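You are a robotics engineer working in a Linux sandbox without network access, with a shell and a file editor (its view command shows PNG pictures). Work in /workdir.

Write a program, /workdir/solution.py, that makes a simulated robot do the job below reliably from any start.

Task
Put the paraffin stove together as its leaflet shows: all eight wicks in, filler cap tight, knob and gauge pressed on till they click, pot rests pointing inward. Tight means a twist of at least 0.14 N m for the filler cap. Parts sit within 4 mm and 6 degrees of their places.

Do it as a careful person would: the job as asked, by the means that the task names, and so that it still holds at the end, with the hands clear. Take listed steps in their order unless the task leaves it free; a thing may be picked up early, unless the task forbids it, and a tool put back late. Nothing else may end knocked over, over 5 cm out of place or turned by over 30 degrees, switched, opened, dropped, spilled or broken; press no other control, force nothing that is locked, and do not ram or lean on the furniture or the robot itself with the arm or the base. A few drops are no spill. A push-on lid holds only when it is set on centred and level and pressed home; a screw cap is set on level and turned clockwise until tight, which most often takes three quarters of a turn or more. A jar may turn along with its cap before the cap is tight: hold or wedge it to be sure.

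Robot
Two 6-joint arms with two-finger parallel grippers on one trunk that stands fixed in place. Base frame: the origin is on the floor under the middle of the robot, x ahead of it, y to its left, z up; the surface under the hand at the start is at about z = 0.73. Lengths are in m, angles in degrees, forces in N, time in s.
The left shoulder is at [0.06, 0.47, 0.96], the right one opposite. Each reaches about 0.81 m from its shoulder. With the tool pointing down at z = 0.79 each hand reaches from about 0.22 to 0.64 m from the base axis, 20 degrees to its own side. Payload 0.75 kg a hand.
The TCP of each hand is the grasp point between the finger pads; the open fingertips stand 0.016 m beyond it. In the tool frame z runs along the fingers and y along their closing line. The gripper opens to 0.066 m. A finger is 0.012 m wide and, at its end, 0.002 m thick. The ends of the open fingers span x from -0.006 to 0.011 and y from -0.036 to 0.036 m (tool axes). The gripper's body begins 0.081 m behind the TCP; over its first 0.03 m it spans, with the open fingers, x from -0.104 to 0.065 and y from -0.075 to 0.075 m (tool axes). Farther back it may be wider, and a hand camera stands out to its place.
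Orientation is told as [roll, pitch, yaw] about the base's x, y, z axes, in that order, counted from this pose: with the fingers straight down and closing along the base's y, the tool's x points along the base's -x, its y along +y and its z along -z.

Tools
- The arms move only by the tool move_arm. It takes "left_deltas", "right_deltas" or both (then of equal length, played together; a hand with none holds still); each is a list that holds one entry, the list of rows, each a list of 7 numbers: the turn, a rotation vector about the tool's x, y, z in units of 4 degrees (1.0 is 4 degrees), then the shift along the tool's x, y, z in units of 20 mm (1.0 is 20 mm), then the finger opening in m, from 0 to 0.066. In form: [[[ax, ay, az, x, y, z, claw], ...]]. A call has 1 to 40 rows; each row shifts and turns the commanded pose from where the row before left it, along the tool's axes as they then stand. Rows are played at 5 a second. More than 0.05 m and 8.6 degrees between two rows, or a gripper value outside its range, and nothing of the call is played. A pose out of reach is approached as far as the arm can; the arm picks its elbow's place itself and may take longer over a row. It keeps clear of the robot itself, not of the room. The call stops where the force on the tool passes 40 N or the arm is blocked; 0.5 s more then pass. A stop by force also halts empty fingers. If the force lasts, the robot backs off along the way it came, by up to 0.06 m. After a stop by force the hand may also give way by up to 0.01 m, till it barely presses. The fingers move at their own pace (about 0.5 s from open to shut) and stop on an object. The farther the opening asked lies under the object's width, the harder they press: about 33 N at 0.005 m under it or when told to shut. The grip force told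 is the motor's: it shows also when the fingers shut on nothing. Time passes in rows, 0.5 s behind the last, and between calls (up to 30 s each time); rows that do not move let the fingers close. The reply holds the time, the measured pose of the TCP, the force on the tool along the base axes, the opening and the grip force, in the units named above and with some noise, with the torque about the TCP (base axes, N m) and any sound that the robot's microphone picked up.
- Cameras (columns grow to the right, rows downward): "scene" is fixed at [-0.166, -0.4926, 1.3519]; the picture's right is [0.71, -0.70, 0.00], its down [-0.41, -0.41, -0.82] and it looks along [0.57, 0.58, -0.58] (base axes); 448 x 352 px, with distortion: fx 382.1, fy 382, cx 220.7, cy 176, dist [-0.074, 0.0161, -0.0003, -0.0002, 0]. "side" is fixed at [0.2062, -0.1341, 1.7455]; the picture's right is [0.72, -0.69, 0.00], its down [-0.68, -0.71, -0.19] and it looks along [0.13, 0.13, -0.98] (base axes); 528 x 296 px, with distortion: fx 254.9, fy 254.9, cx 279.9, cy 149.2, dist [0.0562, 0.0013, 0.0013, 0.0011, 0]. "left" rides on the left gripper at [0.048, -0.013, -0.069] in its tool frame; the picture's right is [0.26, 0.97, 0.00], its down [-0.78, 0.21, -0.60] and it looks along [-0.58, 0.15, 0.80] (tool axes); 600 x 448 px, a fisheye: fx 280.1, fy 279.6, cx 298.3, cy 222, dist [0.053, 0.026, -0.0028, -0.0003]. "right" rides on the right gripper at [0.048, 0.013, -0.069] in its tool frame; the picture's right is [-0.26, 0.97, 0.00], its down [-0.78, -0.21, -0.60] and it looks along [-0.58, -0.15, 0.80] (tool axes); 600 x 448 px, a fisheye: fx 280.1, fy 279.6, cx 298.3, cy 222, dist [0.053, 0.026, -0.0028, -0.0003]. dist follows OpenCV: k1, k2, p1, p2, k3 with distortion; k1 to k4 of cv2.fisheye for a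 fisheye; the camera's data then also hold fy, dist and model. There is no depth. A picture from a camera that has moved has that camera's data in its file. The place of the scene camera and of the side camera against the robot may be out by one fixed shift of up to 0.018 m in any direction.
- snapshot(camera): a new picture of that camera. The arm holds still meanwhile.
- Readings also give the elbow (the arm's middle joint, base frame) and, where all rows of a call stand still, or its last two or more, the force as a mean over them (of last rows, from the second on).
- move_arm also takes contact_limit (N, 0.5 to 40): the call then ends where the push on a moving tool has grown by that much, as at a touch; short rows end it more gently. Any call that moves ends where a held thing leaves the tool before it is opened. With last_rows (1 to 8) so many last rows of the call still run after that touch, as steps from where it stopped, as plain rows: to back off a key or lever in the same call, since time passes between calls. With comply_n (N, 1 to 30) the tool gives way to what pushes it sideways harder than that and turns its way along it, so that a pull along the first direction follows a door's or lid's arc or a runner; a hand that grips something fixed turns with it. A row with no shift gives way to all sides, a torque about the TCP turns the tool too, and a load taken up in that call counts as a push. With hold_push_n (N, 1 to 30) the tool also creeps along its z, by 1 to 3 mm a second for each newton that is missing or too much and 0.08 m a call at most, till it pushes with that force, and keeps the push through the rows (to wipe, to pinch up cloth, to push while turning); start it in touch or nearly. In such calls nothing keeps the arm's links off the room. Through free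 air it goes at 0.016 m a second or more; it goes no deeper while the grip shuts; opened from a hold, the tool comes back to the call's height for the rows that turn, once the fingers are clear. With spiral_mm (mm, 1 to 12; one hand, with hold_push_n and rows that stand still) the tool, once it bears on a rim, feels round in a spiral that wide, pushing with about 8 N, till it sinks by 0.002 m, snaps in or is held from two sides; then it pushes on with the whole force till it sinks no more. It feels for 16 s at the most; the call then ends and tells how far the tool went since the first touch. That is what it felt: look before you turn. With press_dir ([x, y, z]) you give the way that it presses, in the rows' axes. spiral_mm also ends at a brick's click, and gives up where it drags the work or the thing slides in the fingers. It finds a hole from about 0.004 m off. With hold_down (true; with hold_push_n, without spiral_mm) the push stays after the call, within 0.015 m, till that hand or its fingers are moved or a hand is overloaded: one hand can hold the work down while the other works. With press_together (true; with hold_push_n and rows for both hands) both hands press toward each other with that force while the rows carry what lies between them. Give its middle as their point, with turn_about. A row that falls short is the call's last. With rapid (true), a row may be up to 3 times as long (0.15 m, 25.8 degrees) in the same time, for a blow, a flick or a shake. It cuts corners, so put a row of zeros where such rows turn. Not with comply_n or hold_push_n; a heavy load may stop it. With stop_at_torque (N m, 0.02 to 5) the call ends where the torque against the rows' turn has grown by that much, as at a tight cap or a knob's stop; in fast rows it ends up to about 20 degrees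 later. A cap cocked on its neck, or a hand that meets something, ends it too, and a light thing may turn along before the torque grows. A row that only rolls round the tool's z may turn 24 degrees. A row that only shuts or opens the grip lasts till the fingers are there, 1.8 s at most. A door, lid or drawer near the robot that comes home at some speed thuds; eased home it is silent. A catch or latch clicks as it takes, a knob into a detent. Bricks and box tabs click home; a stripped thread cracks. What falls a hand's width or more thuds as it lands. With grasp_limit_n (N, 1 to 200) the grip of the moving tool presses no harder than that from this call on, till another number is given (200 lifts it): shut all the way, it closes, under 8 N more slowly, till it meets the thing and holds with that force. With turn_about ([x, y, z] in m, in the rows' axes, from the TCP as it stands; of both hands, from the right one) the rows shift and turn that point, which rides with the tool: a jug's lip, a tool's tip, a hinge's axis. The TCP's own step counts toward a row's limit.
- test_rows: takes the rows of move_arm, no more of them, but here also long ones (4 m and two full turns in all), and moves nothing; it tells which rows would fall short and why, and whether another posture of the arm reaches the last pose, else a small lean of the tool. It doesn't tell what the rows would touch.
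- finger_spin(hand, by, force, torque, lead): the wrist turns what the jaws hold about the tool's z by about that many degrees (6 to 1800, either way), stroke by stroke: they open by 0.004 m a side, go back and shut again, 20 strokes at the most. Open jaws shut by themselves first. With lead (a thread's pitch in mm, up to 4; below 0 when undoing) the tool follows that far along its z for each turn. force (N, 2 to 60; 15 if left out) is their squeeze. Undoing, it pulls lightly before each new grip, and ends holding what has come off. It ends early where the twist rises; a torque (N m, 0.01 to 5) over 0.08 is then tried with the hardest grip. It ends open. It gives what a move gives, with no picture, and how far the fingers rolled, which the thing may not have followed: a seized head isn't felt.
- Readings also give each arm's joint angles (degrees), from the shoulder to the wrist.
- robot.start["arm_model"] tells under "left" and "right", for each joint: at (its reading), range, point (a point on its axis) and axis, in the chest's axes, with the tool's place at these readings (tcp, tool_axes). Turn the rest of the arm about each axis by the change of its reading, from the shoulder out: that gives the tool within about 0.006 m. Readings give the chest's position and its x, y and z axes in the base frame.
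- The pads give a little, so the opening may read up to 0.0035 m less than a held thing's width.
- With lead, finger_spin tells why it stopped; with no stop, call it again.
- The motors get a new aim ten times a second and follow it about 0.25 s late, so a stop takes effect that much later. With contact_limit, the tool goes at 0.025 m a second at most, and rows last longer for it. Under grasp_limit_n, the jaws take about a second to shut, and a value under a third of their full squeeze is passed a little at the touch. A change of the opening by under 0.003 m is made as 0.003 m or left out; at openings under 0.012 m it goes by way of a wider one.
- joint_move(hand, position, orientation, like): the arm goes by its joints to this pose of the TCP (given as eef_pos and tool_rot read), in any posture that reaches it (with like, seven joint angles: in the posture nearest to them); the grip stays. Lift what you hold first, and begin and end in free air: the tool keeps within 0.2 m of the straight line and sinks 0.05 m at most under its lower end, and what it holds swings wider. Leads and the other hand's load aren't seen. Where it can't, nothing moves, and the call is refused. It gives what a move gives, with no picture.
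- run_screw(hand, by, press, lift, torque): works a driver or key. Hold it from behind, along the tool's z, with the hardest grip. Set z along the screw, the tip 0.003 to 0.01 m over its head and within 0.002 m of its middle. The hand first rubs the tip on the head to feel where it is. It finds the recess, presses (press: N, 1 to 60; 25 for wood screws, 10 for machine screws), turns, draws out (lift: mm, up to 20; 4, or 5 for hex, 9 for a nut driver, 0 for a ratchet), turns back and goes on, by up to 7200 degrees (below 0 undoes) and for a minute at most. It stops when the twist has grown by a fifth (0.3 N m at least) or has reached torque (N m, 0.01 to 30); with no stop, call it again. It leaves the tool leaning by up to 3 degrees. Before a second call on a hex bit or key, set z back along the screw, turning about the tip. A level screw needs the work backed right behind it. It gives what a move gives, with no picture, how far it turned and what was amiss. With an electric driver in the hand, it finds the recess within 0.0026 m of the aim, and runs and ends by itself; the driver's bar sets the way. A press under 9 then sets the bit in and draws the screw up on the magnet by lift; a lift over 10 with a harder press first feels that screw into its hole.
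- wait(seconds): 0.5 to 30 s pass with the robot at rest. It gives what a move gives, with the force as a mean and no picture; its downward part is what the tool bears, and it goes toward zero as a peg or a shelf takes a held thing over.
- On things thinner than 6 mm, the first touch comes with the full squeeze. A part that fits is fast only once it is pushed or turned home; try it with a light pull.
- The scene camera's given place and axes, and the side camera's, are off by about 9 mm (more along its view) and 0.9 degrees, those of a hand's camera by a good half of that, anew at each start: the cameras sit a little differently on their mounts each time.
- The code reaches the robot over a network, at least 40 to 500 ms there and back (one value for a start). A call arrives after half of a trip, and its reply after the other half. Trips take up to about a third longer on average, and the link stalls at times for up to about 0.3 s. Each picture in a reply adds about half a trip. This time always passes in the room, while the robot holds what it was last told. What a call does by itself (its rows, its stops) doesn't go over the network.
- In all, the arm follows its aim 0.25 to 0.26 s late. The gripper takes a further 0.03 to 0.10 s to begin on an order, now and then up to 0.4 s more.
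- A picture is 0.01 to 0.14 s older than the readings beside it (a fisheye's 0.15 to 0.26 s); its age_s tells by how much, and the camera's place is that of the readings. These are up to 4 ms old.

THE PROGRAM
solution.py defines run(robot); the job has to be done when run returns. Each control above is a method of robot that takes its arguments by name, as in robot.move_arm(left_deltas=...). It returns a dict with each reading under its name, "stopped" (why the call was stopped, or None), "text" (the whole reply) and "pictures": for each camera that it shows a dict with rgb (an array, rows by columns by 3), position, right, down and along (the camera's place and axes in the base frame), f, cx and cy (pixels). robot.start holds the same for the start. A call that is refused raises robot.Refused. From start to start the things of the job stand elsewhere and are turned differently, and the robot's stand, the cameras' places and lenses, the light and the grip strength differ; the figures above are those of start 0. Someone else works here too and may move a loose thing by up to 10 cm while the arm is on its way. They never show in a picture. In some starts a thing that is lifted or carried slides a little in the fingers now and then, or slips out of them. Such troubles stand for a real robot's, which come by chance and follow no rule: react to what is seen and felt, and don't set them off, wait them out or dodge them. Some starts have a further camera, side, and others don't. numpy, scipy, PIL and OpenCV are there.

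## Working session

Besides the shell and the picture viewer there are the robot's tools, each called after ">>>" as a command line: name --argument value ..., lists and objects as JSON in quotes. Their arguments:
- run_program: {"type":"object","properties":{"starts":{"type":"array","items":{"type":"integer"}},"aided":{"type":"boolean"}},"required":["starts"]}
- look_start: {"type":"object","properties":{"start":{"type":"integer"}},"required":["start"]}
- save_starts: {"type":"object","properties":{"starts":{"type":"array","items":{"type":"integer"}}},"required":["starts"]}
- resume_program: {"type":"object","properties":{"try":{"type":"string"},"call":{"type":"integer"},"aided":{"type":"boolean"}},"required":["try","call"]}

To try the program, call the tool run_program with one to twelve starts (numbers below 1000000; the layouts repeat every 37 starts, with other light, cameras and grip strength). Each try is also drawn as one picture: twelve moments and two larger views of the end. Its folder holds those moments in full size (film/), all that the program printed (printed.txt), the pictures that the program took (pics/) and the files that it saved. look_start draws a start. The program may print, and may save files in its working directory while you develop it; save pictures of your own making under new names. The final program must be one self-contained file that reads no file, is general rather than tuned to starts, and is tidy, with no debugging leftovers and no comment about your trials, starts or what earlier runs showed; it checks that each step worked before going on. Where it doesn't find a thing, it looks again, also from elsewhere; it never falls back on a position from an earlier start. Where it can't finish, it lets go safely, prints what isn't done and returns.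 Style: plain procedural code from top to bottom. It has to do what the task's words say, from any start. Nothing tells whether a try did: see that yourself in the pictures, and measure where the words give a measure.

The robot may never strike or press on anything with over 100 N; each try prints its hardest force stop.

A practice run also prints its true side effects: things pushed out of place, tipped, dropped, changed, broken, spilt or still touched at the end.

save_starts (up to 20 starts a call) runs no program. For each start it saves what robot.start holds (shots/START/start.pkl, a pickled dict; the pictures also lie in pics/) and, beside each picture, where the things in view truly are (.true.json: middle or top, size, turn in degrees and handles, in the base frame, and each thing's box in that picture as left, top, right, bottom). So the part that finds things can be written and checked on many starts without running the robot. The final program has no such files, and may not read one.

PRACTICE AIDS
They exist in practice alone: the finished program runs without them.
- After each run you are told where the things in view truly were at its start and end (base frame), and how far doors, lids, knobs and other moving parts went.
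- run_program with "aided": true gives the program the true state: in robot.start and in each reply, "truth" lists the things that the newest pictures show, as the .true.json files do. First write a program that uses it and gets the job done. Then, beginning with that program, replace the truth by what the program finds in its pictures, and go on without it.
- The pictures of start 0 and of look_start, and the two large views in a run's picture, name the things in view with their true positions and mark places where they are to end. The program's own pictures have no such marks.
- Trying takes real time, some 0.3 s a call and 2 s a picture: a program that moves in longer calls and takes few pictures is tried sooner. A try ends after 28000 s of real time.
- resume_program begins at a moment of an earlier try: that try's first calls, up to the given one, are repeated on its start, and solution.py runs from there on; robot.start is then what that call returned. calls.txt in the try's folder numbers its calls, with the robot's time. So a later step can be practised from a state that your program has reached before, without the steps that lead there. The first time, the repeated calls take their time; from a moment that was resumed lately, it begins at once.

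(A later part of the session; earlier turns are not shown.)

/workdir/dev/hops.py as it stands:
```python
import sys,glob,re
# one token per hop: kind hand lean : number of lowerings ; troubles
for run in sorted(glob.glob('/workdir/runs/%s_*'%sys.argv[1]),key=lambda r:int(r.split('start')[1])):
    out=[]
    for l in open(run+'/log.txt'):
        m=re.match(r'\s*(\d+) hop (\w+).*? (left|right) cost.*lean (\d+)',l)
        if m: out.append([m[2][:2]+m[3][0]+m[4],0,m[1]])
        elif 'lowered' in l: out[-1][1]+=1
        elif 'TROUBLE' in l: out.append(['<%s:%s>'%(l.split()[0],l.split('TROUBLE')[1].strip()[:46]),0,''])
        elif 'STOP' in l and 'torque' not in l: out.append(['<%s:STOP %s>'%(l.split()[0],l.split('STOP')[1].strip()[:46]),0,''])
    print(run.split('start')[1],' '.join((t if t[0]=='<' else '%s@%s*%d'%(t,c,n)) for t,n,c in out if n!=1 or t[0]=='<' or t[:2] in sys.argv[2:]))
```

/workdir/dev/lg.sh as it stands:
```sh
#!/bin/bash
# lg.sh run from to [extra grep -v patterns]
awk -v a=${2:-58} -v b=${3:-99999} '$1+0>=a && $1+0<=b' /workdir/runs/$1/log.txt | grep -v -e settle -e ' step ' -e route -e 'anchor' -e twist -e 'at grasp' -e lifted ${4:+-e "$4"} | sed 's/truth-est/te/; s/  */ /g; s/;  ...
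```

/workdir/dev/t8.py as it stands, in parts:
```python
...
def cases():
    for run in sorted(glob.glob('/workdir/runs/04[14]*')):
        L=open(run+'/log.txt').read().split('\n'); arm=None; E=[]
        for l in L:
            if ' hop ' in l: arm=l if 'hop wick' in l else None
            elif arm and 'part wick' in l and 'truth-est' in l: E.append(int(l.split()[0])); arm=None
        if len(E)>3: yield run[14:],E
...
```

>>> run_program --starts '[56,57,58,59,60,61,62,63,64,65,66,67]' --aided true

```text
start 56: the program ran to its end; ended at 2278 s after 1138 calls; force stops 0; side effects: none; picture: runs/048_start56/film.png
truly, at the start (base frame, m): stove tank middle [0.56, 0.213, 0.78], turned 80.0 degrees; stove wick middle [0.295, 0.04, 0.767], turned 21.0 degrees; stove wick middle [0.329, 0.053, 0.767], turned 21.0 degrees; stove wick middle [0.308, 0.006, 0.767], turned 21.0 degrees; stove wick middle [0.342, 0.019, 0.767], turned 21.0 degrees; stove wick middle [0.321, -0.027, 0.767], turned 21.0 degrees; stove wick middle [0.355, -0.014, 0.767], turned 21.0 degrees; stove wick middle [0.334, -0.061, 0.767], turned 21.0 degrees; stove wick middle [0.367, -0.048, 0.767], turned 21.0 degrees; inner sleeve middle [0.318, 0.119, 0.767], turned 4.0 degrees; outer sleeve middle [0.404, 0.412, 0.764], turned 85.0 degrees; heat shield middle [0.576, 0.419, 0.774], turned -88.0 degrees; flame spreader middle [0.275, 0.403, 0.743], turned -164.0 degrees; pot rest middle [0.451, -0.031, 0.819], turned -76.0 degrees; pot rest middle [0.492, -0.02, 0.819], turned -76.0 degrees; pot rest middle [0.532, -0.01, 0.819], turned -76.0 degrees
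truly, at the end (base frame, m): stove tank middle [0.346, 0.202, 0.78], turned 92.0 degrees; stove wick middle [0.36, 0.171, 0.817], turned 46.0 degrees; stove wick middle [0.333, 0.233, 0.817], turned 32.0 degrees; stove wick middle [0.315, 0.214, 0.817], turned 62.0 degrees; inner sleeve middle [0.346, 0.202, 0.859], turned 22.0 degrees; outer sleeve middle [0.346, 0.203, 0.856], turned 54.0 degrees; heat shield middle [0.346, 0.202, 0.866], turned -131.0 degrees; flame spreader middle [0.345, 0.203, 0.9], turned 167.0 degrees; pot rest middle [0.286, 0.2, 0.86], turned -178.0 degrees; pot rest middle [0.345, 0.263, 0.86], turned 93.0 degrees; pot rest middle [0.349, 0.141, 0.86], turned -89.0 degrees; pot rest middle [0.407, 0.205, 0.86], turned 1.0 degrees; filler cap middle [0.412, 0.273, 0.796], turned 49.0 degrees; wick knob middle [0.416, 0.137, 0.797], turned 113.0 degrees; fuel gauge middle [0.276, 0.268, 0.797], turned -78.0 degrees; mill bridge middle [0.3, -0.375, 0.736], turned -90.0 degrees
The stove is put together.
calls 1138 clock 2277.5 cpu 132

start 57: the program ran to its end; ended at 2251 s after 1112 calls; force stops 0; side effects: none; picture: runs/048_start57/film.png
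truly, at the start (base frame, m): stove tank middle [0.541, 0.054, 0.78], turned 89.0 degrees; stove wick middle [0.37, -0.093, 0.767], turned 5.0 degrees; stove wick middle [0.406, -0.09, 0.767], turned 5.0 degrees; stove wick middle [0.373, -0.129, 0.767], turned 5.0 degrees; stove wick middle [0.409, -0.126, 0.767], turned 5.0 degrees; stove wick middle [0.376, -0.165, 0.767], turned 5.0 degrees; stove wick middle [0.412, -0.162, 0.767], turned 5.0 degrees; stove wick middle [0.379, -0.201, 0.767], turned 5.0 degrees; stove wick middle [0.415, -0.198, 0.767], turned 5.0 degrees; inner sleeve middle [0.293, 0.289, 0.767], turned 168.0 degrees; outer sleeve middle [0.408, 0.242, 0.764], turned -65.0 degrees; heat shield middle [0.547, 0.258, 0.774], turned -2.0 degrees; flame spreader middle [0.284, 0.204, 0.743], turned -76.0 degrees; pot rest middle [0.51, -0.165, 0.819], turned -97.0 degrees; pot rest middle [0.552, -0.17, 0.819], turned -97.0 degrees; pot rest middle [0.593, -0.175, 0.819], turned -97.0 degrees
truly, at the end (base frame, m): stove tank middle [0.373, 0.066, 0.78], turned 95.0 degrees; stove wick middle [0.389, 0.036, 0.817], turned -9.0 degrees; stove wick middle [0.363, 0.033, 0.817], turned 22.0 degrees; stove wick middle [0.405, 0.056, 0.817], turned 46.0 degrees; stove wick middle [0.342, 0.05, 0.817], turned 27.0 degrees; stove wick middle [0.402, 0.081, 0.817], turned -32.0 degrees; stove wick middle [0.34, 0.076, 0.817], turned -10.0 degrees; stove wick middle [0.383, 0.099, 0.817], turned -28.0 degrees; stove wick middle [0.357, 0.096, 0.817], turned -9.0 degrees; inner sleeve middle [0.321, 0.284, 0.756], turned 176.0 degrees; outer sleeve middle [0.408, 0.242, 0.764], turned -65.0 degrees; heat shield middle [0.547, 0.258, 0.774], turned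 -2.0 degrees; flame spreader middle [0.284, 0.203, 0.743], turned -76.0 degrees; pot rest middle [0.51, -0.165, 0.819], turned -97.0 degrees; pot rest middle [0.552, -0.17, 0.819], turned -97.0 degrees; pot rest middle [0.593, -0.175, 0.819], turned -97.0 degrees
Gave up: the inner sleeve is not where it was.
Not fitted: inner sleeve, outer sleeve, heat shield, flame spreader, pot rest, pot rest, pot rest, pot rest.
calls 1112 clock 2250.5 cpu 109

start 58: the program ran to its end; ended at 2522 s after 1106 calls; force stops 0; side effects: none; picture: runs/048_start58/film.png
truly, at the start (base frame, m): stove tank middle [0.51, 0.071, 0.78], turned -92.0 degrees; stove wick middle [0.337, -0.069, 0.767], turned 0.0 degrees; stove wick middle [0.373, -0.069, 0.767], turned 0.0 degrees; stove wick middle [0.337, -0.105, 0.767], turned 0.0 degrees; stove wick middle [0.373, -0.105, 0.767], turned 0.0 degrees; stove wick middle [0.337, -0.141, 0.767], turned 0.0 degrees; stove wick middle [0.373, -0.141, 0.767], turned 0.0 degrees; stove wick middle [0.337, -0.177, 0.767], turned 0.0 degrees; stove wick middle [0.373, -0.177, 0.767], turned 0.0 degrees; inner sleeve middle [0.291, 0.327, 0.767], turned -18.0 degrees; outer sleeve middle [0.394, 0.29, 0.764], turned -1.0 degrees; heat shield middle [0.606, 0.312, 0.774], turned 101.0 degrees; flame spreader middle [0.308, 0.155, 0.743], turned -10.0 degrees; pot rest middle [0.43, -0.154, 0.819], turned -87.0 degrees; pot rest middle [0.472, -0.152, 0.819], turned -87.0 degrees; pot rest middle [0.514, -0.149, 0.819], turned -87.0 degrees
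truly, at the end (base frame, m): stove tank middle [0.361, 0.074, 0.78], turned -86.0 degrees; stove wick middle [0.376, 0.043, 0.817], turned 51.0 degrees; stove wick middle [0.372, 0.106, 0.817], turned 2.0 degrees; inner sleeve middle [0.361, 0.074, 0.859], turned -43.0 degrees; outer sleeve middle [0.361, 0.074, 0.856], turned -27.0 degrees; heat shield middle [0.361, 0.073, 0.866], turned 93.0 degrees; flame spreader middle [0.361, 0.074, 0.9], turned -22.0 degrees; pot rest middle [0.357, 0.134, 0.859], turned 94.0 degrees; pot rest middle [0.421, 0.078, 0.859], turned 4.0 degrees; pot rest middle [0.301, 0.07, 0.86], turned -176.0 degrees; pot rest middle [0.366, 0.013, 0.86], turned -86.0 degrees; filler cap middle [0.298, 0.001, 0.796], turned -70.0 degrees; wick knob middle [0.289, 0.137, 0.797], turned -86.0 degrees; fuel gauge middle [0.434, 0.01, 0.797], turned -65.0 degrees; feed worm middle [0.315, -0.375, 0.75], turned -90.0 degrees; cloves pot middle [0.32, 0.539, 0.758], turned -90.0 degrees
The stove is put together.
calls 1106 clock 2521.3 cpu 125

start 59: the program ran to its end; ended at 2025 s after 1058 calls; force stops 0; side effects: none; picture: runs/048_start59/film.png
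truly, at the start (base frame, m): stove tank middle [0.567, 0.157, 0.78], turned 0.0 degrees; stove wick middle [0.399, -0.055, 0.767], turned -9.0 degrees; stove wick middle [0.435, -0.061, 0.767], turned -9.0 degrees; stove wick middle [0.393, -0.091, 0.767], turned -9.0 degrees; stove wick middle [0.429, -0.097, 0.767], turned -9.0 degrees; stove wick middle [0.387, -0.126, 0.767], turned -9.0 degrees; stove wick middle [0.423, -0.132, 0.767], turned -9.0 degrees; stove wick middle [0.382, -0.162, 0.767], turned -9.0 degrees; stove wick middle [0.417, -0.168, 0.767], turned -9.0 degrees; inner sleeve middle [0.288, 0.372, 0.767], turned -50.0 degrees; outer sleeve middle [0.431, 0.375, 0.764], turned -82.0 degrees; heat shield middle [0.564, 0.347, 0.774], turned -6.0 degrees; flame spreader middle [0.333, 0.122, 0.743], turned -110.0 degrees; pot rest middle [0.51, -0.07, 0.819], turned -104.0 degrees; pot rest middle [0.551, -0.08, 0.819], turned -104.0 degrees; pot rest middle [0.592, -0.089, 0.819], turned -104.0 degrees
truly, at the end (base frame, m): stove tank middle [0.36, 0.111, 0.78], turned 10.0 degrees; stove wick middle [0.378, 0.081, 0.817], turned 36.0 degrees; stove wick middle [0.367, 0.144, 0.817], turned -52.0 degrees; inner sleeve middle [0.36, 0.11, 0.859], turned -68.0 degrees; outer sleeve middle [0.359, 0.112, 0.856], turned -148.0 degrees; heat shield middle [0.361, 0.11, 0.866], turned -43.0 degrees; flame spreader middle [0.361, 0.11, 0.9], turned -140.0 degrees; pot rest middle [0.348, 0.17, 0.86], turned 100.0 degrees; pot rest middle [0.419, 0.121, 0.86], turned 10.0 degrees; pot rest middle [0.301, 0.1, 0.859], turned -170.0 degrees; pot rest middle [0.37, 0.051, 0.86], turned -81.0 degrees; filler cap middle [0.438, 0.055, 0.796],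 turned -86.0 degrees; wick knob middle [0.304, 0.032, 0.797], turned 47.0 degrees; fuel gauge middle [0.415, 0.189, 0.797], turned -99.0 degrees; feed worm middle [0.315, -0.325, 0.75], turned -90.0 degrees; mill bridge middle [0.3, -0.475, 0.736], turned -90.0 degrees
The stove is put together.
calls 1058 clock 2025.0 cpu 114

start 60: the program ran to its end; ended at 2393 s after 1278 calls; force stops 0; side effects: none; picture: runs/048_start60/film.png
truly, at the start (base frame, m): stove tank middle [0.561, 0.004, 0.78], turned 175.0 degrees; stove wick middle [0.344, -0.091, 0.767], turned 0.0 degrees; stove wick middle [0.38, -0.091, 0.767], turned 0.0 degrees; stove wick middle [0.344, -0.127, 0.767], turned 0.0 degrees; stove wick middle [0.38, -0.127, 0.767], turned 0.0 degrees; stove wick middle [0.344, -0.163, 0.767], turned 0.0 degrees; stove wick middle [0.38, -0.163, 0.767], turned 0.0 degrees; stove wick middle [0.344, -0.199, 0.767], turned 0.0 degrees; stove wick middle [0.38, -0.199, 0.767], turned 0.0 degrees; inner sleeve middle [0.296, 0.288, 0.767], turned 104.0 degrees; outer sleeve middle [0.429, 0.214, 0.764], turned 119.0 degrees; heat shield middle [0.586, 0.206, 0.774], turned -175.0 degrees; flame spreader middle [0.306, 0.171, 0.743], turned -9.0 degrees; pot rest middle [0.456, -0.222, 0.819], turned -72.0 degrees; pot rest middle [0.496, -0.209, 0.819], turned -72.0 degrees; pot rest middle [0.535, -0.196, 0.819], turned -72.0 degrees
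truly, at the end (base frame, m): stove tank middle [0.361, 0.059, 0.78], turned 176.0 degrees; stove wick middle [0.372, 0.027, 0.817], turned 6.0 degrees; stove wick middle [0.375, 0.089, 0.817], turned -52.0 degrees; inner sleeve middle [0.361, 0.06, 0.859], turned 100.0 degrees; outer sleeve middle [0.361, 0.06, 0.856], turned 99.0 degrees; heat shield middle [0.36, 0.06, 0.866], turned 135.0 degrees; flame spreader middle [0.36, 0.061, 0.9], turned -12.0 degrees; pot rest middle [0.421, 0.055, 0.86], turned -4.0 degrees; pot rest middle [0.365, 0.119, 0.86], turned 86.0 degrees; pot rest middle [0.301, 0.063, 0.859], turned 176.0 degrees; pot rest middle [0.356, -0.001, 0.86], turned -94.0 degrees; filler cap middle [0.298, 0.132, 0.796], turned -117.0 degrees; wick knob middle [0.434, 0.122, 0.797], turned -122.0 degrees; fuel gauge middle [0.288, -0.004, 0.797], turned 106.0 degrees; feed worm middle [0.315, -0.425, 0.75], turned -90.0 degrees; cloves pot middle [0.32, 0.489, 0.758], turned -90.0 degrees
The stove is put together.
calls 1278 clock 2392.6 cpu 152

start 61: the program ran to its end; ended at 2006 s after 1009 calls; force stops 0; side effects: none; picture: runs/048_start61/film.png
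truly, at the start (base frame, m): stove tank middle [0.513, 0.019, 0.78], turned -88.0 degrees; stove wick middle [0.391, -0.133, 0.767], turned -5.0 degrees; stove wick middle [0.426, -0.136, 0.767], turned -5.0 degrees; stove wick middle [0.388, -0.169, 0.767], turned -5.0 degrees; stove wick middle [0.424, -0.171, 0.767], turned -5.0 degrees; stove wick middle [0.385, -0.204, 0.767], turned -5.0 degrees; stove wick middle [0.421, -0.207, 0.767], turned -5.0 degrees; stove wick middle [0.382, -0.24, 0.767], turned -5.0 degrees; stove wick middle [0.418, -0.243, 0.767], turned -5.0 degrees; inner sleeve middle [0.304, 0.284, 0.767], turned 121.0 degrees; outer sleeve middle [0.427, 0.294, 0.764], turned 26.0 degrees; heat shield middle [0.575, 0.297, 0.774], turned -92.0 degrees; flame spreader middle [0.349, 0.127, 0.743], turned 11.0 degrees; pot rest middle [0.492, -0.177, 0.819], turned -88.0 degrees; pot rest middle [0.534, -0.175, 0.819], turned -88.0 degrees; pot rest middle [0.576, -0.174, 0.819], turned -88.0 degrees
truly, at the end (base frame, m): stove tank middle [0.373, 0.029, 0.78], turned -83.0 degrees; stove wick middle [0.34, 0.038, 0.817], turned 23.0 degrees; stove wick middle [0.39, -0.001, 0.817], turned 3.0 degrees; stove wick middle [0.406, 0.019, 0.817], turned -40.0 degrees; inner sleeve middle [0.374, 0.028, 0.859], turned 53.0 degrees; outer sleeve middle [0.373, 0.028, 0.856], turned 47.0 degrees; heat shield middle [0.373, 0.029, 0.866], turned -160.0 degrees; flame spreader middle [0.373, 0.028, 0.9], turned -57.0 degrees; pot rest middle [0.367, 0.089, 0.86], turned 97.0 degrees; pot rest middle [0.433, 0.035, 0.86], turned 7.0 degrees; pot rest middle [0.314, 0.021, 0.859], turned -173.0 degrees; pot rest middle [0.38, -0.032, 0.86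], turned -83.0 degrees; filler cap middle [0.314, -0.047, 0.796], turned 129.0 degrees; wick knob middle [0.298, 0.088, 0.797], turned 38.0 degrees; fuel gauge middle [0.449, -0.031, 0.797], turned -144.0 degrees; feed worm middle [0.315, -0.425, 0.75], turned -90.0 degrees
The stove is put together.
calls 1009 clock 2005.6 cpu 106

start 62: the program ran to its end; ended at 2236 s after 1034 calls; force stops 0; side effects: none; picture: runs/048_start62/film.png
truly, at the start (base frame, m): stove tank middle [0.544, 0.005, 0.78], turned -93.0 degrees; stove wick middle [0.275, -0.137, 0.767], turned 17.0 degrees; stove wick middle [0.309, -0.126, 0.767], turned 17.0 degrees; stove wick middle [0.285, -0.171, 0.767], turned 17.0 degrees; stove wick middle [0.32, -0.161, 0.767], turned 17.0 degrees; stove wick middle [0.296, -0.206, 0.767], turned 17.0 degrees; stove wick middle [0.33, -0.195, 0.767], turned 17.0 degrees; stove wick middle [0.306, -0.24, 0.767], turned 17.0 degrees; stove wick middle [0.341, -0.23, 0.767], turned 17.0 degrees; inner sleeve middle [0.382, 0.076, 0.767], turned -12.0 degrees; outer sleeve middle [0.408, 0.274, 0.764], turned 141.0 degrees; heat shield middle [0.59, 0.285, 0.774], turned 130.0 degrees; flame spreader middle [0.261, 0.071, 0.743], turned -5.0 degrees; pot rest middle [0.536, -0.215, 0.819], turned -90.0 degrees; pot rest middle [0.578, -0.215, 0.819], turned -90.0 degrees; pot rest middle [0.62, -0.215, 0.819], turned -90.0 degrees
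truly, at the end (base frame, m): stove tank middle [0.362, 0.037, 0.78], turned -89.0 degrees; stove wick middle [0.393, 0.024, 0.817], turned -14.0 degrees; stove wick middle [0.393, 0.05, 0.817], turned -30.0 degrees; stove wick middle [0.33, 0.05, 0.817], turned 73.0 degrees; stove wick middle [0.374, 0.068, 0.817], turned -28.0 degrees; stove wick middle [0.348, 0.068, 0.817], turned -17.0 degrees; inner sleeve middle [0.361, 0.038, 0.859], turned -10.0 degrees; outer sleeve middle [0.362, 0.037, 0.856], turned 113.0 degrees; heat shield middle [0.361, 0.038, 0.866], turned 86.0 degrees; flame spreader middle [0.361, 0.037, 0.9], turned -34.0 degrees; pot rest middle [0.361, 0.097, 0.859], turned 91.0 degrees; pot rest middle [0.422, 0.04, 0.86], turned 1.0 degrees; pot rest middle [0.301, 0.036, 0.86], turned -179.0 degrees; pot rest middle [0.363, -0.023, 0.859], turned -89.0 degrees; filler cap middle [0.295, -0.032, 0.796], turned -140.0 degrees; wick knob middle [0.293, 0.104, 0.797], turned -24.0 degrees
The stove is put together.
calls 1034 clock 2236.2 cpu 92

start 63: the program ran to its end; ended at 2473 s after 1117 calls; force stops 0; side effects: none; picture: runs/048_start63/film.png
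truly, at the start (base frame, m): stove tank middle [0.556, 0.037, 0.78], turned -92.0 degrees; stove wick middle [0.377, -0.037, 0.767], turned -26.0 degrees; stove wick middle [0.409, -0.053, 0.767], turned -26.0 degrees; stove wick middle [0.361, -0.07, 0.767], turned -26.0 degrees; stove wick middle [0.394, -0.085, 0.767], turned -26.0 degrees; stove wick middle [0.346, -0.102, 0.767], turned -26.0 degrees; stove wick middle [0.378, -0.118, 0.767], turned -26.0 degrees; stove wick middle [0.33, -0.135, 0.767], turned -26.0 degrees; stove wick middle [0.362, -0.15, 0.767], turned -26.0 degrees; inner sleeve middle [0.338, 0.198, 0.767], turned 104.0 degrees; outer sleeve middle [0.445, 0.264, 0.764], turned 178.0 degrees; heat shield middle [0.616, 0.249, 0.774], turned 104.0 degrees; flame spreader middle [0.363, 0.07, 0.743], turned 1.0 degrees; pot rest middle [0.572, -0.143, 0.819], turned -103.0 degrees; pot rest middle [0.613, -0.153, 0.819], turned -103.0 degrees; pot rest middle [0.654, -0.162, 0.819], turned -103.0 degrees
truly, at the end (base frame, m): stove tank middle [0.408, 0.112, 0.78], turned -89.0 degrees; stove wick middle [0.439, 0.125, 0.817], turned -19.0 degrees; stove wick middle [0.376, 0.099, 0.817], turned -15.0 degrees; stove wick middle [0.377, 0.124, 0.817], turned 26.0 degrees; inner sleeve middle [0.408, 0.112, 0.859], turned 108.0 degrees; outer sleeve middle [0.407, 0.111, 0.856], turned -167.0 degrees; heat shield middle [0.407, 0.112, 0.866], turned 30.0 degrees; flame spreader middle [0.408, 0.112, 0.9], turned -13.0 degrees; pot rest middle [0.347, 0.11, 0.86], turned 178.0 degrees; pot rest middle [0.407, 0.172, 0.859], turned 91.0 degrees; pot rest middle [0.468, 0.112, 0.859], turned 1.0 degrees; pot rest middle [0.408, 0.052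, 0.859], turned -89.0 degrees; filler cap middle [0.341, 0.043, 0.796], turned -72.0 degrees; wick knob middle [0.339, 0.179, 0.797], turned -110.0 degrees; fuel gauge middle [0.477, 0.044, 0.797], turned -142.0 degrees; feed worm middle [0.365, -0.425, 0.75], turned -90.0 degrees
The stove is put together.
calls 1117 clock 2473.2 cpu 131

start 64: the program ran to its end; ended at 2371 s after 1030 calls; force stops 0; side effects: none; picture: runs/048_start64/film.png
truly, at the start (base frame, m): stove tank middle [0.583, 0.04, 0.78], turned 73.0 degrees; stove wick middle [0.364, -0.114, 0.767], turned 3.0 degrees; stove wick middle [0.4, -0.112, 0.767], turned 3.0 degrees; stove wick middle [0.366, -0.15, 0.767], turned 3.0 degrees; stove wick middle [0.402, -0.148, 0.767], turned 3.0 degrees; stove wick middle [0.368, -0.186, 0.767], turned 3.0 degrees; stove wick middle [0.404, -0.184, 0.767], turned 3.0 degrees; stove wick middle [0.37, -0.222, 0.767], turned 3.0 degrees; stove wick middle [0.406, -0.22, 0.767], turned 3.0 degrees; inner sleeve middle [0.406, 0.05, 0.767], turned 178.0 degrees; outer sleeve middle [0.431, 0.237, 0.764], turned -5.0 degrees; heat shield middle [0.62, 0.25, 0.774], turned 0.0 degrees; flame spreader middle [0.314, 0.094, 0.743], turned -83.0 degrees; pot rest middle [0.506, -0.171, 0.819], turned -112.0 degrees; pot rest middle [0.545, -0.187, 0.819], turned -112.0 degrees; pot rest middle [0.583, -0.203, 0.819], turned -112.0 degrees
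truly, at the end (base frame, m): stove tank middle [0.386, 0.058, 0.78], turned 91.0 degrees; stove wick middle [0.398, 0.089, 0.817], turned 78.0 degrees; inner sleeve middle [0.386, 0.058, 0.859], turned 180.0 degrees; outer sleeve middle [0.386, 0.058, 0.856], turned -4.0 degrees; heat shield middle [0.385, 0.058, 0.866], turned -60.0 degrees; flame spreader middle [0.386, 0.059, 0.9], turned -34.0 degrees; pot rest middle [0.385, 0.118, 0.859], turned 91.0 degrees; pot rest middle [0.446, 0.058, 0.86], turned 1.0 degrees; pot rest middle [0.325, 0.056, 0.86], turned -180.0 degrees; pot rest middle [0.387, -0.002, 0.859], turned -89.0 degrees; filler cap middle [0.453, 0.127, 0.796], turned -151.0 degrees; wick knob middle [0.455, -0.009, 0.797], turned 111.0 degrees; fuel gauge middle [0.317, 0.124, 0.797], turned 161.0 degrees; feed worm middle [0.365, -0.425, 0.75], turned -90.0 degrees; cloves pot middle [0.37, 0.489, 0.758], turned -90.0 degrees; grinding burr middle [0.365, -0.335, 0.737], turned -90.0 degrees
The stove is put together.
calls 1030 clock 2370.5 cpu 96

start 65: the program ran to its end; ended at 2373 s after 1176 calls; force stops 0; side effects: none; picture: runs/048_start65/film.png
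truly, at the start (base frame, m): stove tank middle [0.466, -0.071, 0.78], turned -90.0 degrees; stove wick middle [0.309, -0.25, 0.767], turned 9.0 degrees; stove wick middle [0.344, -0.244, 0.767], turned 9.0 degrees; stove wick middle [0.314, -0.286, 0.767], turned 9.0 degrees; stove wick middle [0.35, -0.28, 0.767], turned 9.0 degrees; stove wick middle [0.32, -0.321, 0.767], turned 9.0 degrees; stove wick middle [0.356, -0.316, 0.767], turned 9.0 degrees; stove wick middle [0.326, -0.357, 0.767], turned 9.0 degrees; stove wick middle [0.361, -0.351, 0.767], turned 9.0 degrees; inner sleeve middle [0.297, 0.178, 0.767], turned 163.0 degrees; outer sleeve middle [0.436, 0.125, 0.764], turned -98.0 degrees; heat shield middle [0.596, 0.172, 0.774], turned 49.0 degrees; flame spreader middle [0.299, 0.091, 0.743], turned 1.0 degrees; pot rest middle [0.486, -0.298, 0.819], turned -82.0 degrees; pot rest middle [0.527, -0.293, 0.819], turned -82.0 degrees; pot rest middle [0.569, -0.287, 0.819], turned -82.0 degrees
truly, at the end (base frame, m): stove tank middle [0.353, -0.036, 0.78], turned -101.0 degrees; stove wick middle [0.324, -0.018, 0.817], turned 31.0 degrees; stove wick middle [0.319, -0.042, 0.817], turned 32.0 degrees; stove wick middle [0.386, -0.03, 0.817], turned 77.0 degrees; inner sleeve middle [0.353, -0.036, 0.859], turned 118.0 degrees; outer sleeve middle [0.352, -0.036, 0.856], turned -79.0 degrees; heat shield middle [0.353, -0.035, 0.866], turned -6.0 degrees; flame spreader middle [0.353, -0.036, 0.9], turned 100.0 degrees; pot rest middle [0.365, 0.024, 0.86], turned 81.0 degrees; pot rest middle [0.412, -0.047, 0.86], turned -12.0 degrees; pot rest middle [0.293, -0.025, 0.86], turned 169.0 degrees; pot rest middle [0.341, -0.095, 0.86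], turned -100.0 degrees; filler cap middle [0.273, -0.09, 0.796], turned -116.0 degrees; wick knob middle [0.299, 0.043, 0.797], turned 75.0 degrees; fuel gauge middle [0.407, -0.115, 0.797], turned -158.0 degrees; cloves pot middle [0.32, 0.389, 0.758], turned -90.0 degrees
The stove is put together.
calls 1175 clock 2372.6 cpu 110

start 66: the program ran to its end; ended at 2187 s after 1109 calls; force stops 0; side effects: none; picture: runs/048_start66/film.png
truly, at the start (base frame, m): stove tank middle [0.543, 0.155, 0.78], turned -97.0 degrees; stove wick middle [0.357, -0.054, 0.767], turned -7.0 degrees; stove wick middle [0.393, -0.058, 0.767], turned -7.0 degrees; stove wick middle [0.353, -0.09, 0.767], turned -7.0 degrees; stove wick middle [0.389, -0.094, 0.767], turned -7.0 degrees; stove wick middle [0.349, -0.126, 0.767], turned -7.0 degrees; stove wick middle [0.385, -0.13, 0.767], turned -7.0 degrees; stove wick middle [0.345, -0.161, 0.767], turned -7.0 degrees; stove wick middle [0.381, -0.165, 0.767], turned -7.0 degrees; inner sleeve middle [0.295, 0.368, 0.767], turned -10.0 degrees; outer sleeve middle [0.439, 0.345, 0.764], turned -18.0 degrees; heat shield middle [0.606, 0.355, 0.774], turned 3.0 degrees; flame spreader middle [0.335, 0.268, 0.743], turned -178.0 degrees; pot rest middle [0.495, -0.103, 0.819], turned -83.0 degrees; pot rest middle [0.536, -0.098, 0.819], turned -83.0 degrees; pot rest middle [0.578, -0.093, 0.819], turned -83.0 degrees
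truly, at the end (base frame, m): stove tank middle [0.34, 0.103, 0.78], turned -77.0 degrees; stove wick middle [0.307, 0.109, 0.817], turned 27.0 degrees; stove wick middle [0.36, 0.075, 0.817], turned -36.0 degrees; stove wick middle [0.32, 0.131, 0.817], turned -33.0 degrees; stove wick middle [0.374, 0.097, 0.817], turned 53.0 degrees; inner sleeve middle [0.34, 0.103, 0.859], turned -27.0 degrees; outer sleeve middle [0.341, 0.104, 0.856], turned -53.0 degrees; heat shield middle [0.34, 0.104, 0.866], turned -27.0 degrees; flame spreader middle [0.341, 0.102, 0.9], turned 135.0 degrees; pot rest middle [0.327, 0.162, 0.86], turned 103.0 degrees; pot rest middle [0.399, 0.117, 0.859], turned 13.0 degrees; pot rest middle [0.282, 0.089, 0.86], turned -167.0 degrees; pot rest middle [0.353, 0.044, 0.86], turned -76.0 degrees; filler cap middle [0.289, 0.022, 0.796], turned -102.0 degrees; wick knob middle [0.259, 0.154, 0.797], turned -1.0 degrees; fuel gauge middle [0.422, 0.052, 0.797], turned -8.0 degrees
The stove is put together.
calls 1109 clock 2187.2 cpu 101

start 67: the program ran to its end; ended at 2313 s after 1203 calls; force stops 0; side effects: none; picture: runs/048_start67/film.png
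truly, at the start (base frame, m): stove tank middle [0.578, 0.058, 0.78], turned -78.0 degrees; stove wick middle [0.366, -0.082, 0.767], turned 2.0 degrees; stove wick middle [0.402, -0.081, 0.767], turned 2.0 degrees; stove wick middle [0.367, -0.118, 0.767], turned 2.0 degrees; stove wick middle [0.403, -0.117, 0.767], turned 2.0 degrees; stove wick middle [0.368, -0.154, 0.767], turned 2.0 degrees; stove wick middle [0.404, -0.153, 0.767], turned 2.0 degrees; stove wick middle [0.369, -0.19, 0.767], turned 2.0 degrees; stove wick middle [0.405, -0.189, 0.767], turned 2.0 degrees; inner sleeve middle [0.377, 0.332, 0.767], turned 0.0 degrees; outer sleeve middle [0.47, 0.279, 0.764], turned -83.0 degrees; heat shield middle [0.649, 0.301, 0.774], turned -34.0 degrees; flame spreader middle [0.367, 0.212, 0.743], turned -87.0 degrees; pot rest middle [0.533, -0.138, 0.819], turned -94.0 degrees; pot rest middle [0.575, -0.141, 0.819], turned -94.0 degrees; pot rest middle [0.617, -0.144, 0.819], turned -94.0 degrees
truly, at the end (base frame, m): stove tank middle [0.383, 0.066, 0.78], turned -74.0 degrees; stove wick middle [0.357, 0.045, 0.817], turned 43.0 degrees; stove wick middle [0.417, 0.062, 0.817], turned 76.0 degrees; inner sleeve middle [0.383, 0.066, 0.859], turned -34.0 degrees; outer sleeve middle [0.382, 0.065, 0.856], turned -111.0 degrees; heat shield middle [0.383, 0.065, 0.866], turned -17.0 degrees; flame spreader middle [0.383, 0.065, 0.9], turned -99.0 degrees; pot rest middle [0.442, 0.081, 0.86], turned 18.0 degrees; pot rest middle [0.367, 0.124, 0.86], turned 105.0 degrees; pot rest middle [0.4, 0.008, 0.859], turned -74.0 degrees; pot rest middle [0.326, 0.049, 0.86], turned -165.0 degrees; filler cap middle [0.336, -0.018, 0.796], turned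 84.0 degrees; wick knob middle [0.299, 0.113, 0.797], turned -73.0 degrees; fuel gauge middle [0.467, 0.019, 0.797], turned -80.0 degrees; feed worm middle [0.365, -0.375, 0.75], turned -90.0 degrees; cloves pot middle [0.37, 0.539, 0.758], turned -90.0 degrees
The stove is put together.
calls 1203 clock 2313.0 cpu 120
```

```bash
cd /workdir; for s in 56 57 58 59 60 61 62 63 64 65 66 67; do echo == $s; grep "TROUBLE\|refused" runs/048_start$s/log.txt | cut -c1-130; done; python3 dev/hops.py 048
```

```text
== 56
 873 TROUBLE there is no clear way for the right arm
== 57
 611 TROUBLE the left arm was stopped: stopped in row 7 (left hand): the held thing left the tool; the commanded pose is now the m
 653 TROUBLE the inner sleeve is not where it was
 731 TROUBLE the inner sleeve is not where it was
 809 TROUBLE the inner sleeve is not where it was
 887 TROUBLE the inner sleeve is not where it was
 949 TROUBLE the inner sleeve is not where it was
1027 TROUBLE the inner sleeve is not where it was
1105 TROUBLE the inner sleeve is not where it was
== 58
 274 TROUBLE the fingers did not get to the knob
 354 TROUBLE the fingers missed the wick
== 59
  64 TROUBLE the fingers missed the flame spreader
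== 60
 313 TROUBLE the knob is not where it was
 352 TROUBLE the knob is not where it was
 407 TROUBLE the knob is not where it was
 462 TROUBLE the knob is not where it was
== 61
== 62
== 63
== 64
== 65
 330 TROUBLE the fingers did not get to the gauge
 331    anchor right refused
== 66
 702 TROUBLE the left arm was stopped: stopped in row 8 (left hand): the held thing left the tool; the commanded pose is now the m
== 67
56 <239:STOP stopped in row 6 (left h> knl0@290*2 <873:there is no clear way for the right arm> pol50@1022*2
57 <205:STOP stopped in row 8 (left h> inl0@602*0 <610:STOP stopped in row 7 (left hand): the held thing l> <611:the left arm was stopped: stopped in row 7 (le> inr20@647*0 <653:the inner sleeve is not where it was> inr30@725*0 <731:the inner sleeve is not where it was> inr20@803*0 <809:the inner sleeve is not where it was> inr40@881*0 <887:the inner sleeve is not where it was> inr20@943*0 <949:the inner sleeve is not where it was> inr50@1021*0 <1027:the inner sleeve is not where it was> inr30@1099*0 <1105:the inner sleeve is not where it was>
58 <203:STOP stopped in row 7 (left h> <263:STOP stopped (left hand): the arm was blocked (hand> knl10@264*0 <274:the fingers did not get to the knob> wir30@348*0 <354:the fingers missed the wick>
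59 fll10@59*0 <64:the fingers missed the flame spreader> <262:STOP stopped in row 6 (left h> knl0@304*2 wil30@432*2
60 <241:STOP stopped in row 8 (left h> knl20@310*0 <313:the knob is not where it was> knl30@349*0 <352:the knob is not where it was> knl20@404*0 <407:the knob is not where it was> knl30@459*0 <462:the knob is not where it was> knl0@531*2
61 <213:STOP stopped in row 7 (right>
62 <236:STOP stopped in row 9 (left h> gar10@247*2
63 <259:STOP stopped in row 6 (left h>
64 <239:STOP stopped in row 7 (left h>
65 <248:STOP stopped in row 6 (right> gar20@325*0 <330:the fingers did not get to the gauge> gar10@365*7 wir0@480*2 wir0@772*2
66 <240:STOP stopped in row 7 (left h> gal0@251*2 oul0@695*0 <701:STOP stopped in row 8 (left hand): the held thing l> <702:the left arm was stopped: stopped in row 8 (le>
67 <220:STOP stopped in row 8 (left h> wil30@430*4 por30@914*2
```

View /workdir/runs/048_start57/film.png

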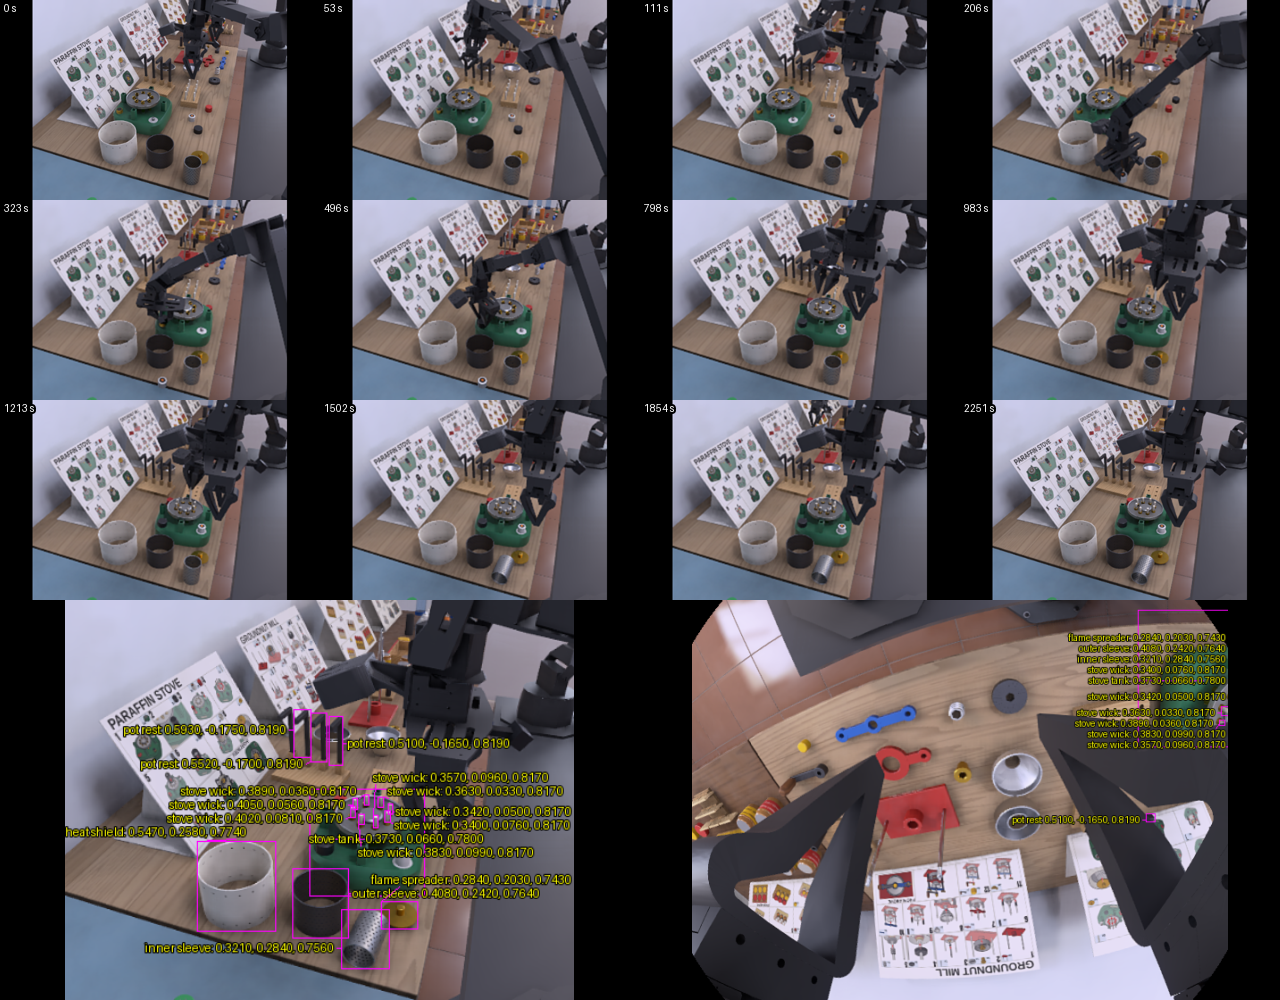

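```bash
cd /workdir; f() { awk -v a=$2 -v b=$3 '$1+0>=a && $1+0<=b' runs/$1/log.txt | grep -v -e ' step ' -e route -e twist -e 'part wick' -e 'part pot' | sed 's/truth-est/te/; s/  */ /g; s/; the comman.*//' | cut -c1-170; }; f 048_start58 255 275; echo; f 048_start58 346 355; echo;  f 048_start59 58 66; echo; f 048_start65 323 332; echo; f 048_start56 862 874
```

```text
 256 load knob 0.88/21 [ 1.1 -1.2 0. 0.3 0.3 -0.1] 
 259 lowered in 1 [ 0.248 -0.382 -0.047] mouth 0.0 [-0.4 3. 2.4]
 262 part knob 0.62/23 [-0. -0. 0. -0.353 -0.485 -0.075] 
 263 !! STOP stopped (left hand): the arm was blocked (hand on the robot's body)
 263 anchor left [-0.04 -0.076 0.09 -0.013 -0.033 -0.015]
 264 anchor right [0. 0. 0. 0. 0. 0.]
 264 hop knob left cost 4.3 [0. 0. 0.011] lean 10 from [ 0.288 -0.071] to [0.293 0.141] goal [0.293 0.141]
 266 part knob 0.70/21 [-0. -0. -0. 1.3 0.4 -0. ] 
 267 settle 0 [ 32.4 -13.1 -1. ]
 268 settle 1 [ 18.9 -6.8 -25.2]
 269 settle 2 [ 20.5 -7.4 -26.9]
 270 settle 3 [ 14.2 -5.4 -27.2]
 271 settle 4 [ 9.9 -7.1 -27. ]
 272 settle 5 [ 7.4 -7.8 -27.3]
 274 at grasp [ 0.1 1.1 -0.9 11.4 -2.8 -9.9]
 274 TROUBLE the fingers did not get to the knob
 275 anchor left [0. 0. 0. 0. 0. 0.]

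 346 tank 0.70/143 [ 0.044 0.058 0.001 -0.119]
 346 seat knob 0.56/20 [ 0.1 -2.8 -0. 0.8 -0.1 -0.3] 
 347 anchor left [-0.06 -0.05 -0.176 -0.015 0.23 -0.033]
 348 anchor right [ 0.046 -0.06 0.039 -0.043 -0.066 0.045]
 348 hop wick right cost 5.9 [0. 0. 0.054] lean 30 from [ 0.345 -0.225] to [0.376 0.11 ] goal [0.376 0.11 ]
 352 settle 0 [-1.6 0.2 -1.2]
 353 at grasp [-0.044 -0.037 -0.032 -0.664 -0.251 -0.572]
 354 width 0.0000
 354 TROUBLE the fingers missed the wick
 355 anchor left [0.022 0.011 0.034 0.036 0.048 0.029]

 58 anchor left [-0.017 -0.144 -0.023 0.058 0.038 -0.11 ]
 59 anchor right [0. 0. 0. 0. 0. 0.]
 59 haul [0.562 0.158 0.562 0.158 0.357 0.113]
 59 hop flame spreader left cost 5.2 [0. 0. 0.02] lean 10 from [0.328 0.124] to [ 0.288 -0.09 ] goal [ 0.288 -0.09 ]
 61 part flame spreader 0.79/31 [-0. 0. 0. 0.8 2.1 -0.1] te [ 4.2 -4.1 0.1] tilt 0
 62 settle 0 [ 0.649 -0.604 -0.481]
 63 at grasp [-0.124 -0.118 0.085 0.301 0.207 -0.252]
 64 width 0.0000
 64 TROUBLE the fingers missed the flame spreader
 65 anchor left [-0.032 0.251 -0.014 0.04 0.054 -0.091]

 323 part gauge 1.00/49 [-0. 0. -0. 2.1 -1.8 0. ] 
 324 anchor left [ -1.4 5.2 37.6 1.5 -55.6 15.3]
 325 anchor right [-0.005 -0.001 0.001 0.004 -0.002 -0.104]
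 325 hop gauge right cost 5.4 [0. 0. 0.011] lean 20 from [0.264 0.119] to [ 0.405 -0.116] goal [ 0.405 -0.116]
 328 part gauge 0.91/42 [ 0. -0. 0. 1.7 0. -0.1] 
 329 settle 0 [0. 0. 1.3]
 330 at grasp [-0.1 0.1 0.2 -0.6 -0.1 15.8]
 330 TROUBLE the fingers did not get to the gauge
 331 anchor left [-0.027 -0.009 0.025 -0.001 -0.017 -0.027]
 331 anchor right refused

 871 lowered in 20 [-0.044 0.5 0.261] mouth 39.0 [ 0. -0.8 1.2]
 873 TROUBLE there is no clear way for the right arm
 874 anchor left [ 0.019 0.117 -0.03 0.051 -0.054 -0.009]
```

```bash
cd /workdir; dev/lg.sh 048_start60 305 545 | grep -i "knob\|TROUBLE" | head -40; dev/lg.sh 048_start57 611 735 | grep -i "inner" | head
```

```text
 308 part knob 0.78/28 [-0. -0. -0. 1.6 0.7 -0. ] 
 310 hop knob left cost 5.3 [0. 0. 0.011] lean 20 from [ 0.29 -0.12] to [0.435 0.123] goal [0.435 0.123]
 313 part knob 0.39/14 [-0. 0. 0. 2.6 1.8 -0.1] 
 313 TROUBLE the knob is not where it was
 347 again: knob [1. 1.]
 349 hop knob left cost 7.9 [0. 0. 0.011] lean 30 from [ 0.291 -0.119] to [0.435 0.122] goal [0.435 0.122]
 352 part knob 0.47/17 [ 0. -0. 0. -2.2 1.2 -0.2] 
 352 TROUBLE the knob is not where it was
 402 again: knob [-1. 1.]
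 404 hop knob left cost 8.3 [0. 0. 0.011] lean 20 from [ 0.29 -0.118] to [0.435 0.122] goal [0.435 0.122]
 407 part knob 0.44/16 [ 0. -0. 0. 0.796 0.685 -0.028] 
 407 TROUBLE the knob is not where it was
 457 again: knob [ 1. -1.]
 459 hop knob left cost 10.9 [0. 0. 0.011] lean 30 from [ 0.291 -0.119] to [0.435 0.122] goal [0.435 0.122]
 462 part knob 0.39/14 [ 0. -0. 0. -2.2 1.2 -0.2] 
 462 TROUBLE the knob is not where it was
 512 again: knob [-1. 1.]
 514 hop knob right cost 9.8 [0. 0. 0.011] lean 0 from [ 0.29 -0.118] to [ 0.289 -0.082] goal [0.435 0.122]
 516 part knob 0.97/35 [-0. -0. -0. -0.1 -2. -0. ] 
 523 load knob 0.96/22 [ 1.7 -1.4 0. 0.2 0.2 -0.4] 
 529 part knob 0.94/34 [-0. -0. -0. 2.2 -0.6 -0. ] 
 531 hop knob left cost 8.2 [0. 0. 0.011] lean 0 from [ 0.29 -0.08] to [0.435 0.122] goal [0.435 0.122]
 534 part knob 0.84/31 [ 0. -0. -0. -0.3 -1.1 -0.1] 
 542 load knob 0.57/13 [-1. 0.9 -0.4 -0.2 -0.9 -0.7] 
 645 again: inner sleeve None
 645 again: inner sleeve [ 12.5 -611.1]
 647 hop inner sleeve right cost 5.4 [0. 0. 0.058] lean 20 from [ 0.302 -0.322] to [0.369 0.066] goal [0.369 0.066]
 653 part inner sleeve 0.19/68 [ 1.1 -4.3 -0. 9.6 -12.4 -0.4] te [ 12.7 619.6 -10.4] tilt 90
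 653 TROUBLE the inner sleeve is not where it was
 701 again: inner sleeve None
 701 again: inner sleeve None
 723 again: inner sleeve None
 725 hop inner sleeve right cost 6.3 [0. 0. 0.058] lean 30 from [ 0.302 -0.322] to [0.369 0.066] goal [0.369 0.066]
 731 part inner sleeve 0.16/58 [ 0.3 -1.7 -0. 8.9 -12. -1.4] te [ 11.7 618.7 -9.6] tilt 90
```

```bash
cd /workdir; t() { awk -v n="$2" '/^# /{p=($2==n)} p' runs/$1/texts.txt | grep -v "force\|torque\|chest\|elbow" | cut -c1-260; }; t 048_start65 322; t 048_start65 324; t 048_start65 326;  echo; t 048_start58 261; t 048_start58 263; grep -n "^33[01] \|^32[4-9] " runs/048_start65/calls.txt
```

```text
# 322 move_arm {} clock: 699.3
left_eef_pos: [0.2666, 0.11, 1.0484]
left_tool_rot: [-12.2, 16.1, -157.0]
left_grip_width: 0.0384
left_joint angles: [67.6, 19.1, 0.0, 68.6, -16.2, 104.6, -90.1]
right_eef_pos: [0.2422, -0.3996, 1.0819]
right_tool_rot: [-0.1, -2.7, -2.4]
right_grip_width: 0.0415
right_joint angles: [22.4, -32.4, 0.0, 115.5, -1.2, 94.6, 24.6]
left joints allow a turn about the tool's z of: [80.0, -260.0]
# 324 joint_move {'hand': 'left', 'position': [0.26209969731976834, 0.11010112392159047, 0.8182533619168121], 'orientation': [2.939044976965963, 10.539243147550005, -149.91708213556205], 'like': [65.88268379272702, 23.98281970152886, 0.0, 106.58184467535827, -
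left_eef_pos: [0.2612, 0.1093, 0.8181]
left_tool_rot: [2.6, 10.8, -150.3]
left_grip_width: 0.0384
left_joint angles: [66.2, 24.3, 0.0, 106.2, -14.7, 48.9, -74.8]
right_eef_pos: [0.2422, -0.3996, 1.0819]
right_tool_rot: [-0.1, -2.7, -2.4]
right_grip_width: 0.0415
right_joint angles: [22.4, -32.5, 0.0, 115.5, -1.2, 94.6, 24.6]
# 326 move_arm {} clock: 709.2
left_eef_pos: [0.2401, 0.4053, 1.0785]
left_tool_rot: [2.0, 0.7, 1.1]
left_grip_width: 0.0384
left_joint angles: [21.5, -30.7, 0.0, 115.1, -1.6, 97.2, 22.4]
right_eef_pos: [0.2426, -0.3996, 1.0823]
right_tool_rot: [-0.1, -2.8, -2.3]
right_grip_width: 0.0415
right_joint angles: [22.3, -32.4, 0.0, 115.4, -1.2, 94.6, 24.5]
left joints allow a turn about the tool's z of: [190.0, -150.0]

# 261 move_arm {} clock: 633.9
left_eef_pos: [0.2821, -0.0604, 0.7601]
left_tool_rot: [-2.1, -36.5, -10.6]
left_grip_width: 0.0399
left_joint angles: [78.0, 51.6, 0.0, 75.1, -47.6, 46.3, 98.4]
left hand out of reach, approached as far as the arm can: row 4 (row 4: the arm would meet the robot's body; short by 0.008 m and 0.0 degrees)
right_eef_pos: [0.2381, -0.3998, 1.0827]
right_tool_rot: [0.5, -1.1, 0.2]
right_grip_width: 0.066
right_joint angles: [21.4, -32.4, 0.0, 115.3, 0.1, 96.0, 21.2]
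left joints allow a turn about the tool's z of: [20.0, -40.0]
# 263 joint_move {'hand': 'left', 'position': [0.25930999559192736, -0.06372004373050866, 0.8125406306977923], 'orientation': [-5.373596265321058, -37.595209762784286, -9.083006320968046], 'like': [80.57859974081589, 43.990404842296975, 0.0, 79.11453003109887,
left_eef_pos: [0.2824, -0.0601, 0.7604]
left_tool_rot: [-2.1, -36.5, -10.6]
left_grip_width: 0.0399
left_joint angles: [77.9, 51.5, 0.0, 75.2, -47.6, 46.3, 98.4]
right_eef_pos: [0.2381, -0.3998, 1.0827]
right_tool_rot: [0.5, -1.1, 0.2]
right_grip_width: 0.066
right_joint angles: [21.4, -32.4, 0.0, 115.3, 0.1, 96.0, 21.2]
stops so far: 1
stopped (left hand): the arm was blocked (hand on the robot's body); the commanded pose is now the measured one
324:324 701.8 s joint_move
325:325 702.8 s joint_move
326:326 709.2 s move_arm
327:327 715.7 s move_arm
328:328 716.0 s snapshot
329:329 718.5 s move_arm
330:330 719.7 s move_arm
331:331 720.6 s joint_move
```

```bash
cd /workdir; python3 - <<'E'
import re,glob,numpy as np
for f in sorted(glob.glob('runs/048_*/log.txt')):
    v=[]
    for l in open(f):
        m=re.match(r'\s*(\d+)\s+anchor (\w+) \[(.*)\]',l)
        if m: v.append((int(m[1]),m[2],np.abs(np.array(m[3].split(),float)).max()))
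    print(f[5:16],len(v),[(a,b,c) for a,b,c in v if c>1.0])
E
grep -c "joint_move" runs/048_start65/calls.txt; python3 - <<'E'
import glob
for f in sorted(glob.glob('/workdir/runs/048_*/calls.txt')):
    L=[l.split() for l in open(f)]
    print(f[14:25],[(b[0],round(float(b[1])-float(a[1]),1)) for a,b in zip(L,L[1:]) if b[3]=='joint_move' and a[3]=='joint_move' and float(b[1])-float(a[1])>1.8][:8])
E
```

```text
048_start56 72 []
048_start57 77 []
048_start58 74 [(209, 'left', np.float64(2.1))]
048_start59 70 [(883, 'right', np.float64(1.2))]
048_start60 88 [(404, 'right', np.float64(1.1)), (459, 'right', np.float64(1.5))]
048_start61 64 []
048_start62 68 []
048_start63 74 [(943, 'right', np.float64(1.1))]
048_start64 68 []
048_start65 71 [(324, 'left', np.float64(55.6))]
048_start66 73 []
048_start67 70 []
71
048_start56 []
048_start57 []
048_start58 []
048_start59 []
048_start60 []
048_start61 []
048_start62 []
048_start63 []
048_start64 []
048_start65 []
048_start66 []
048_start67 []
```

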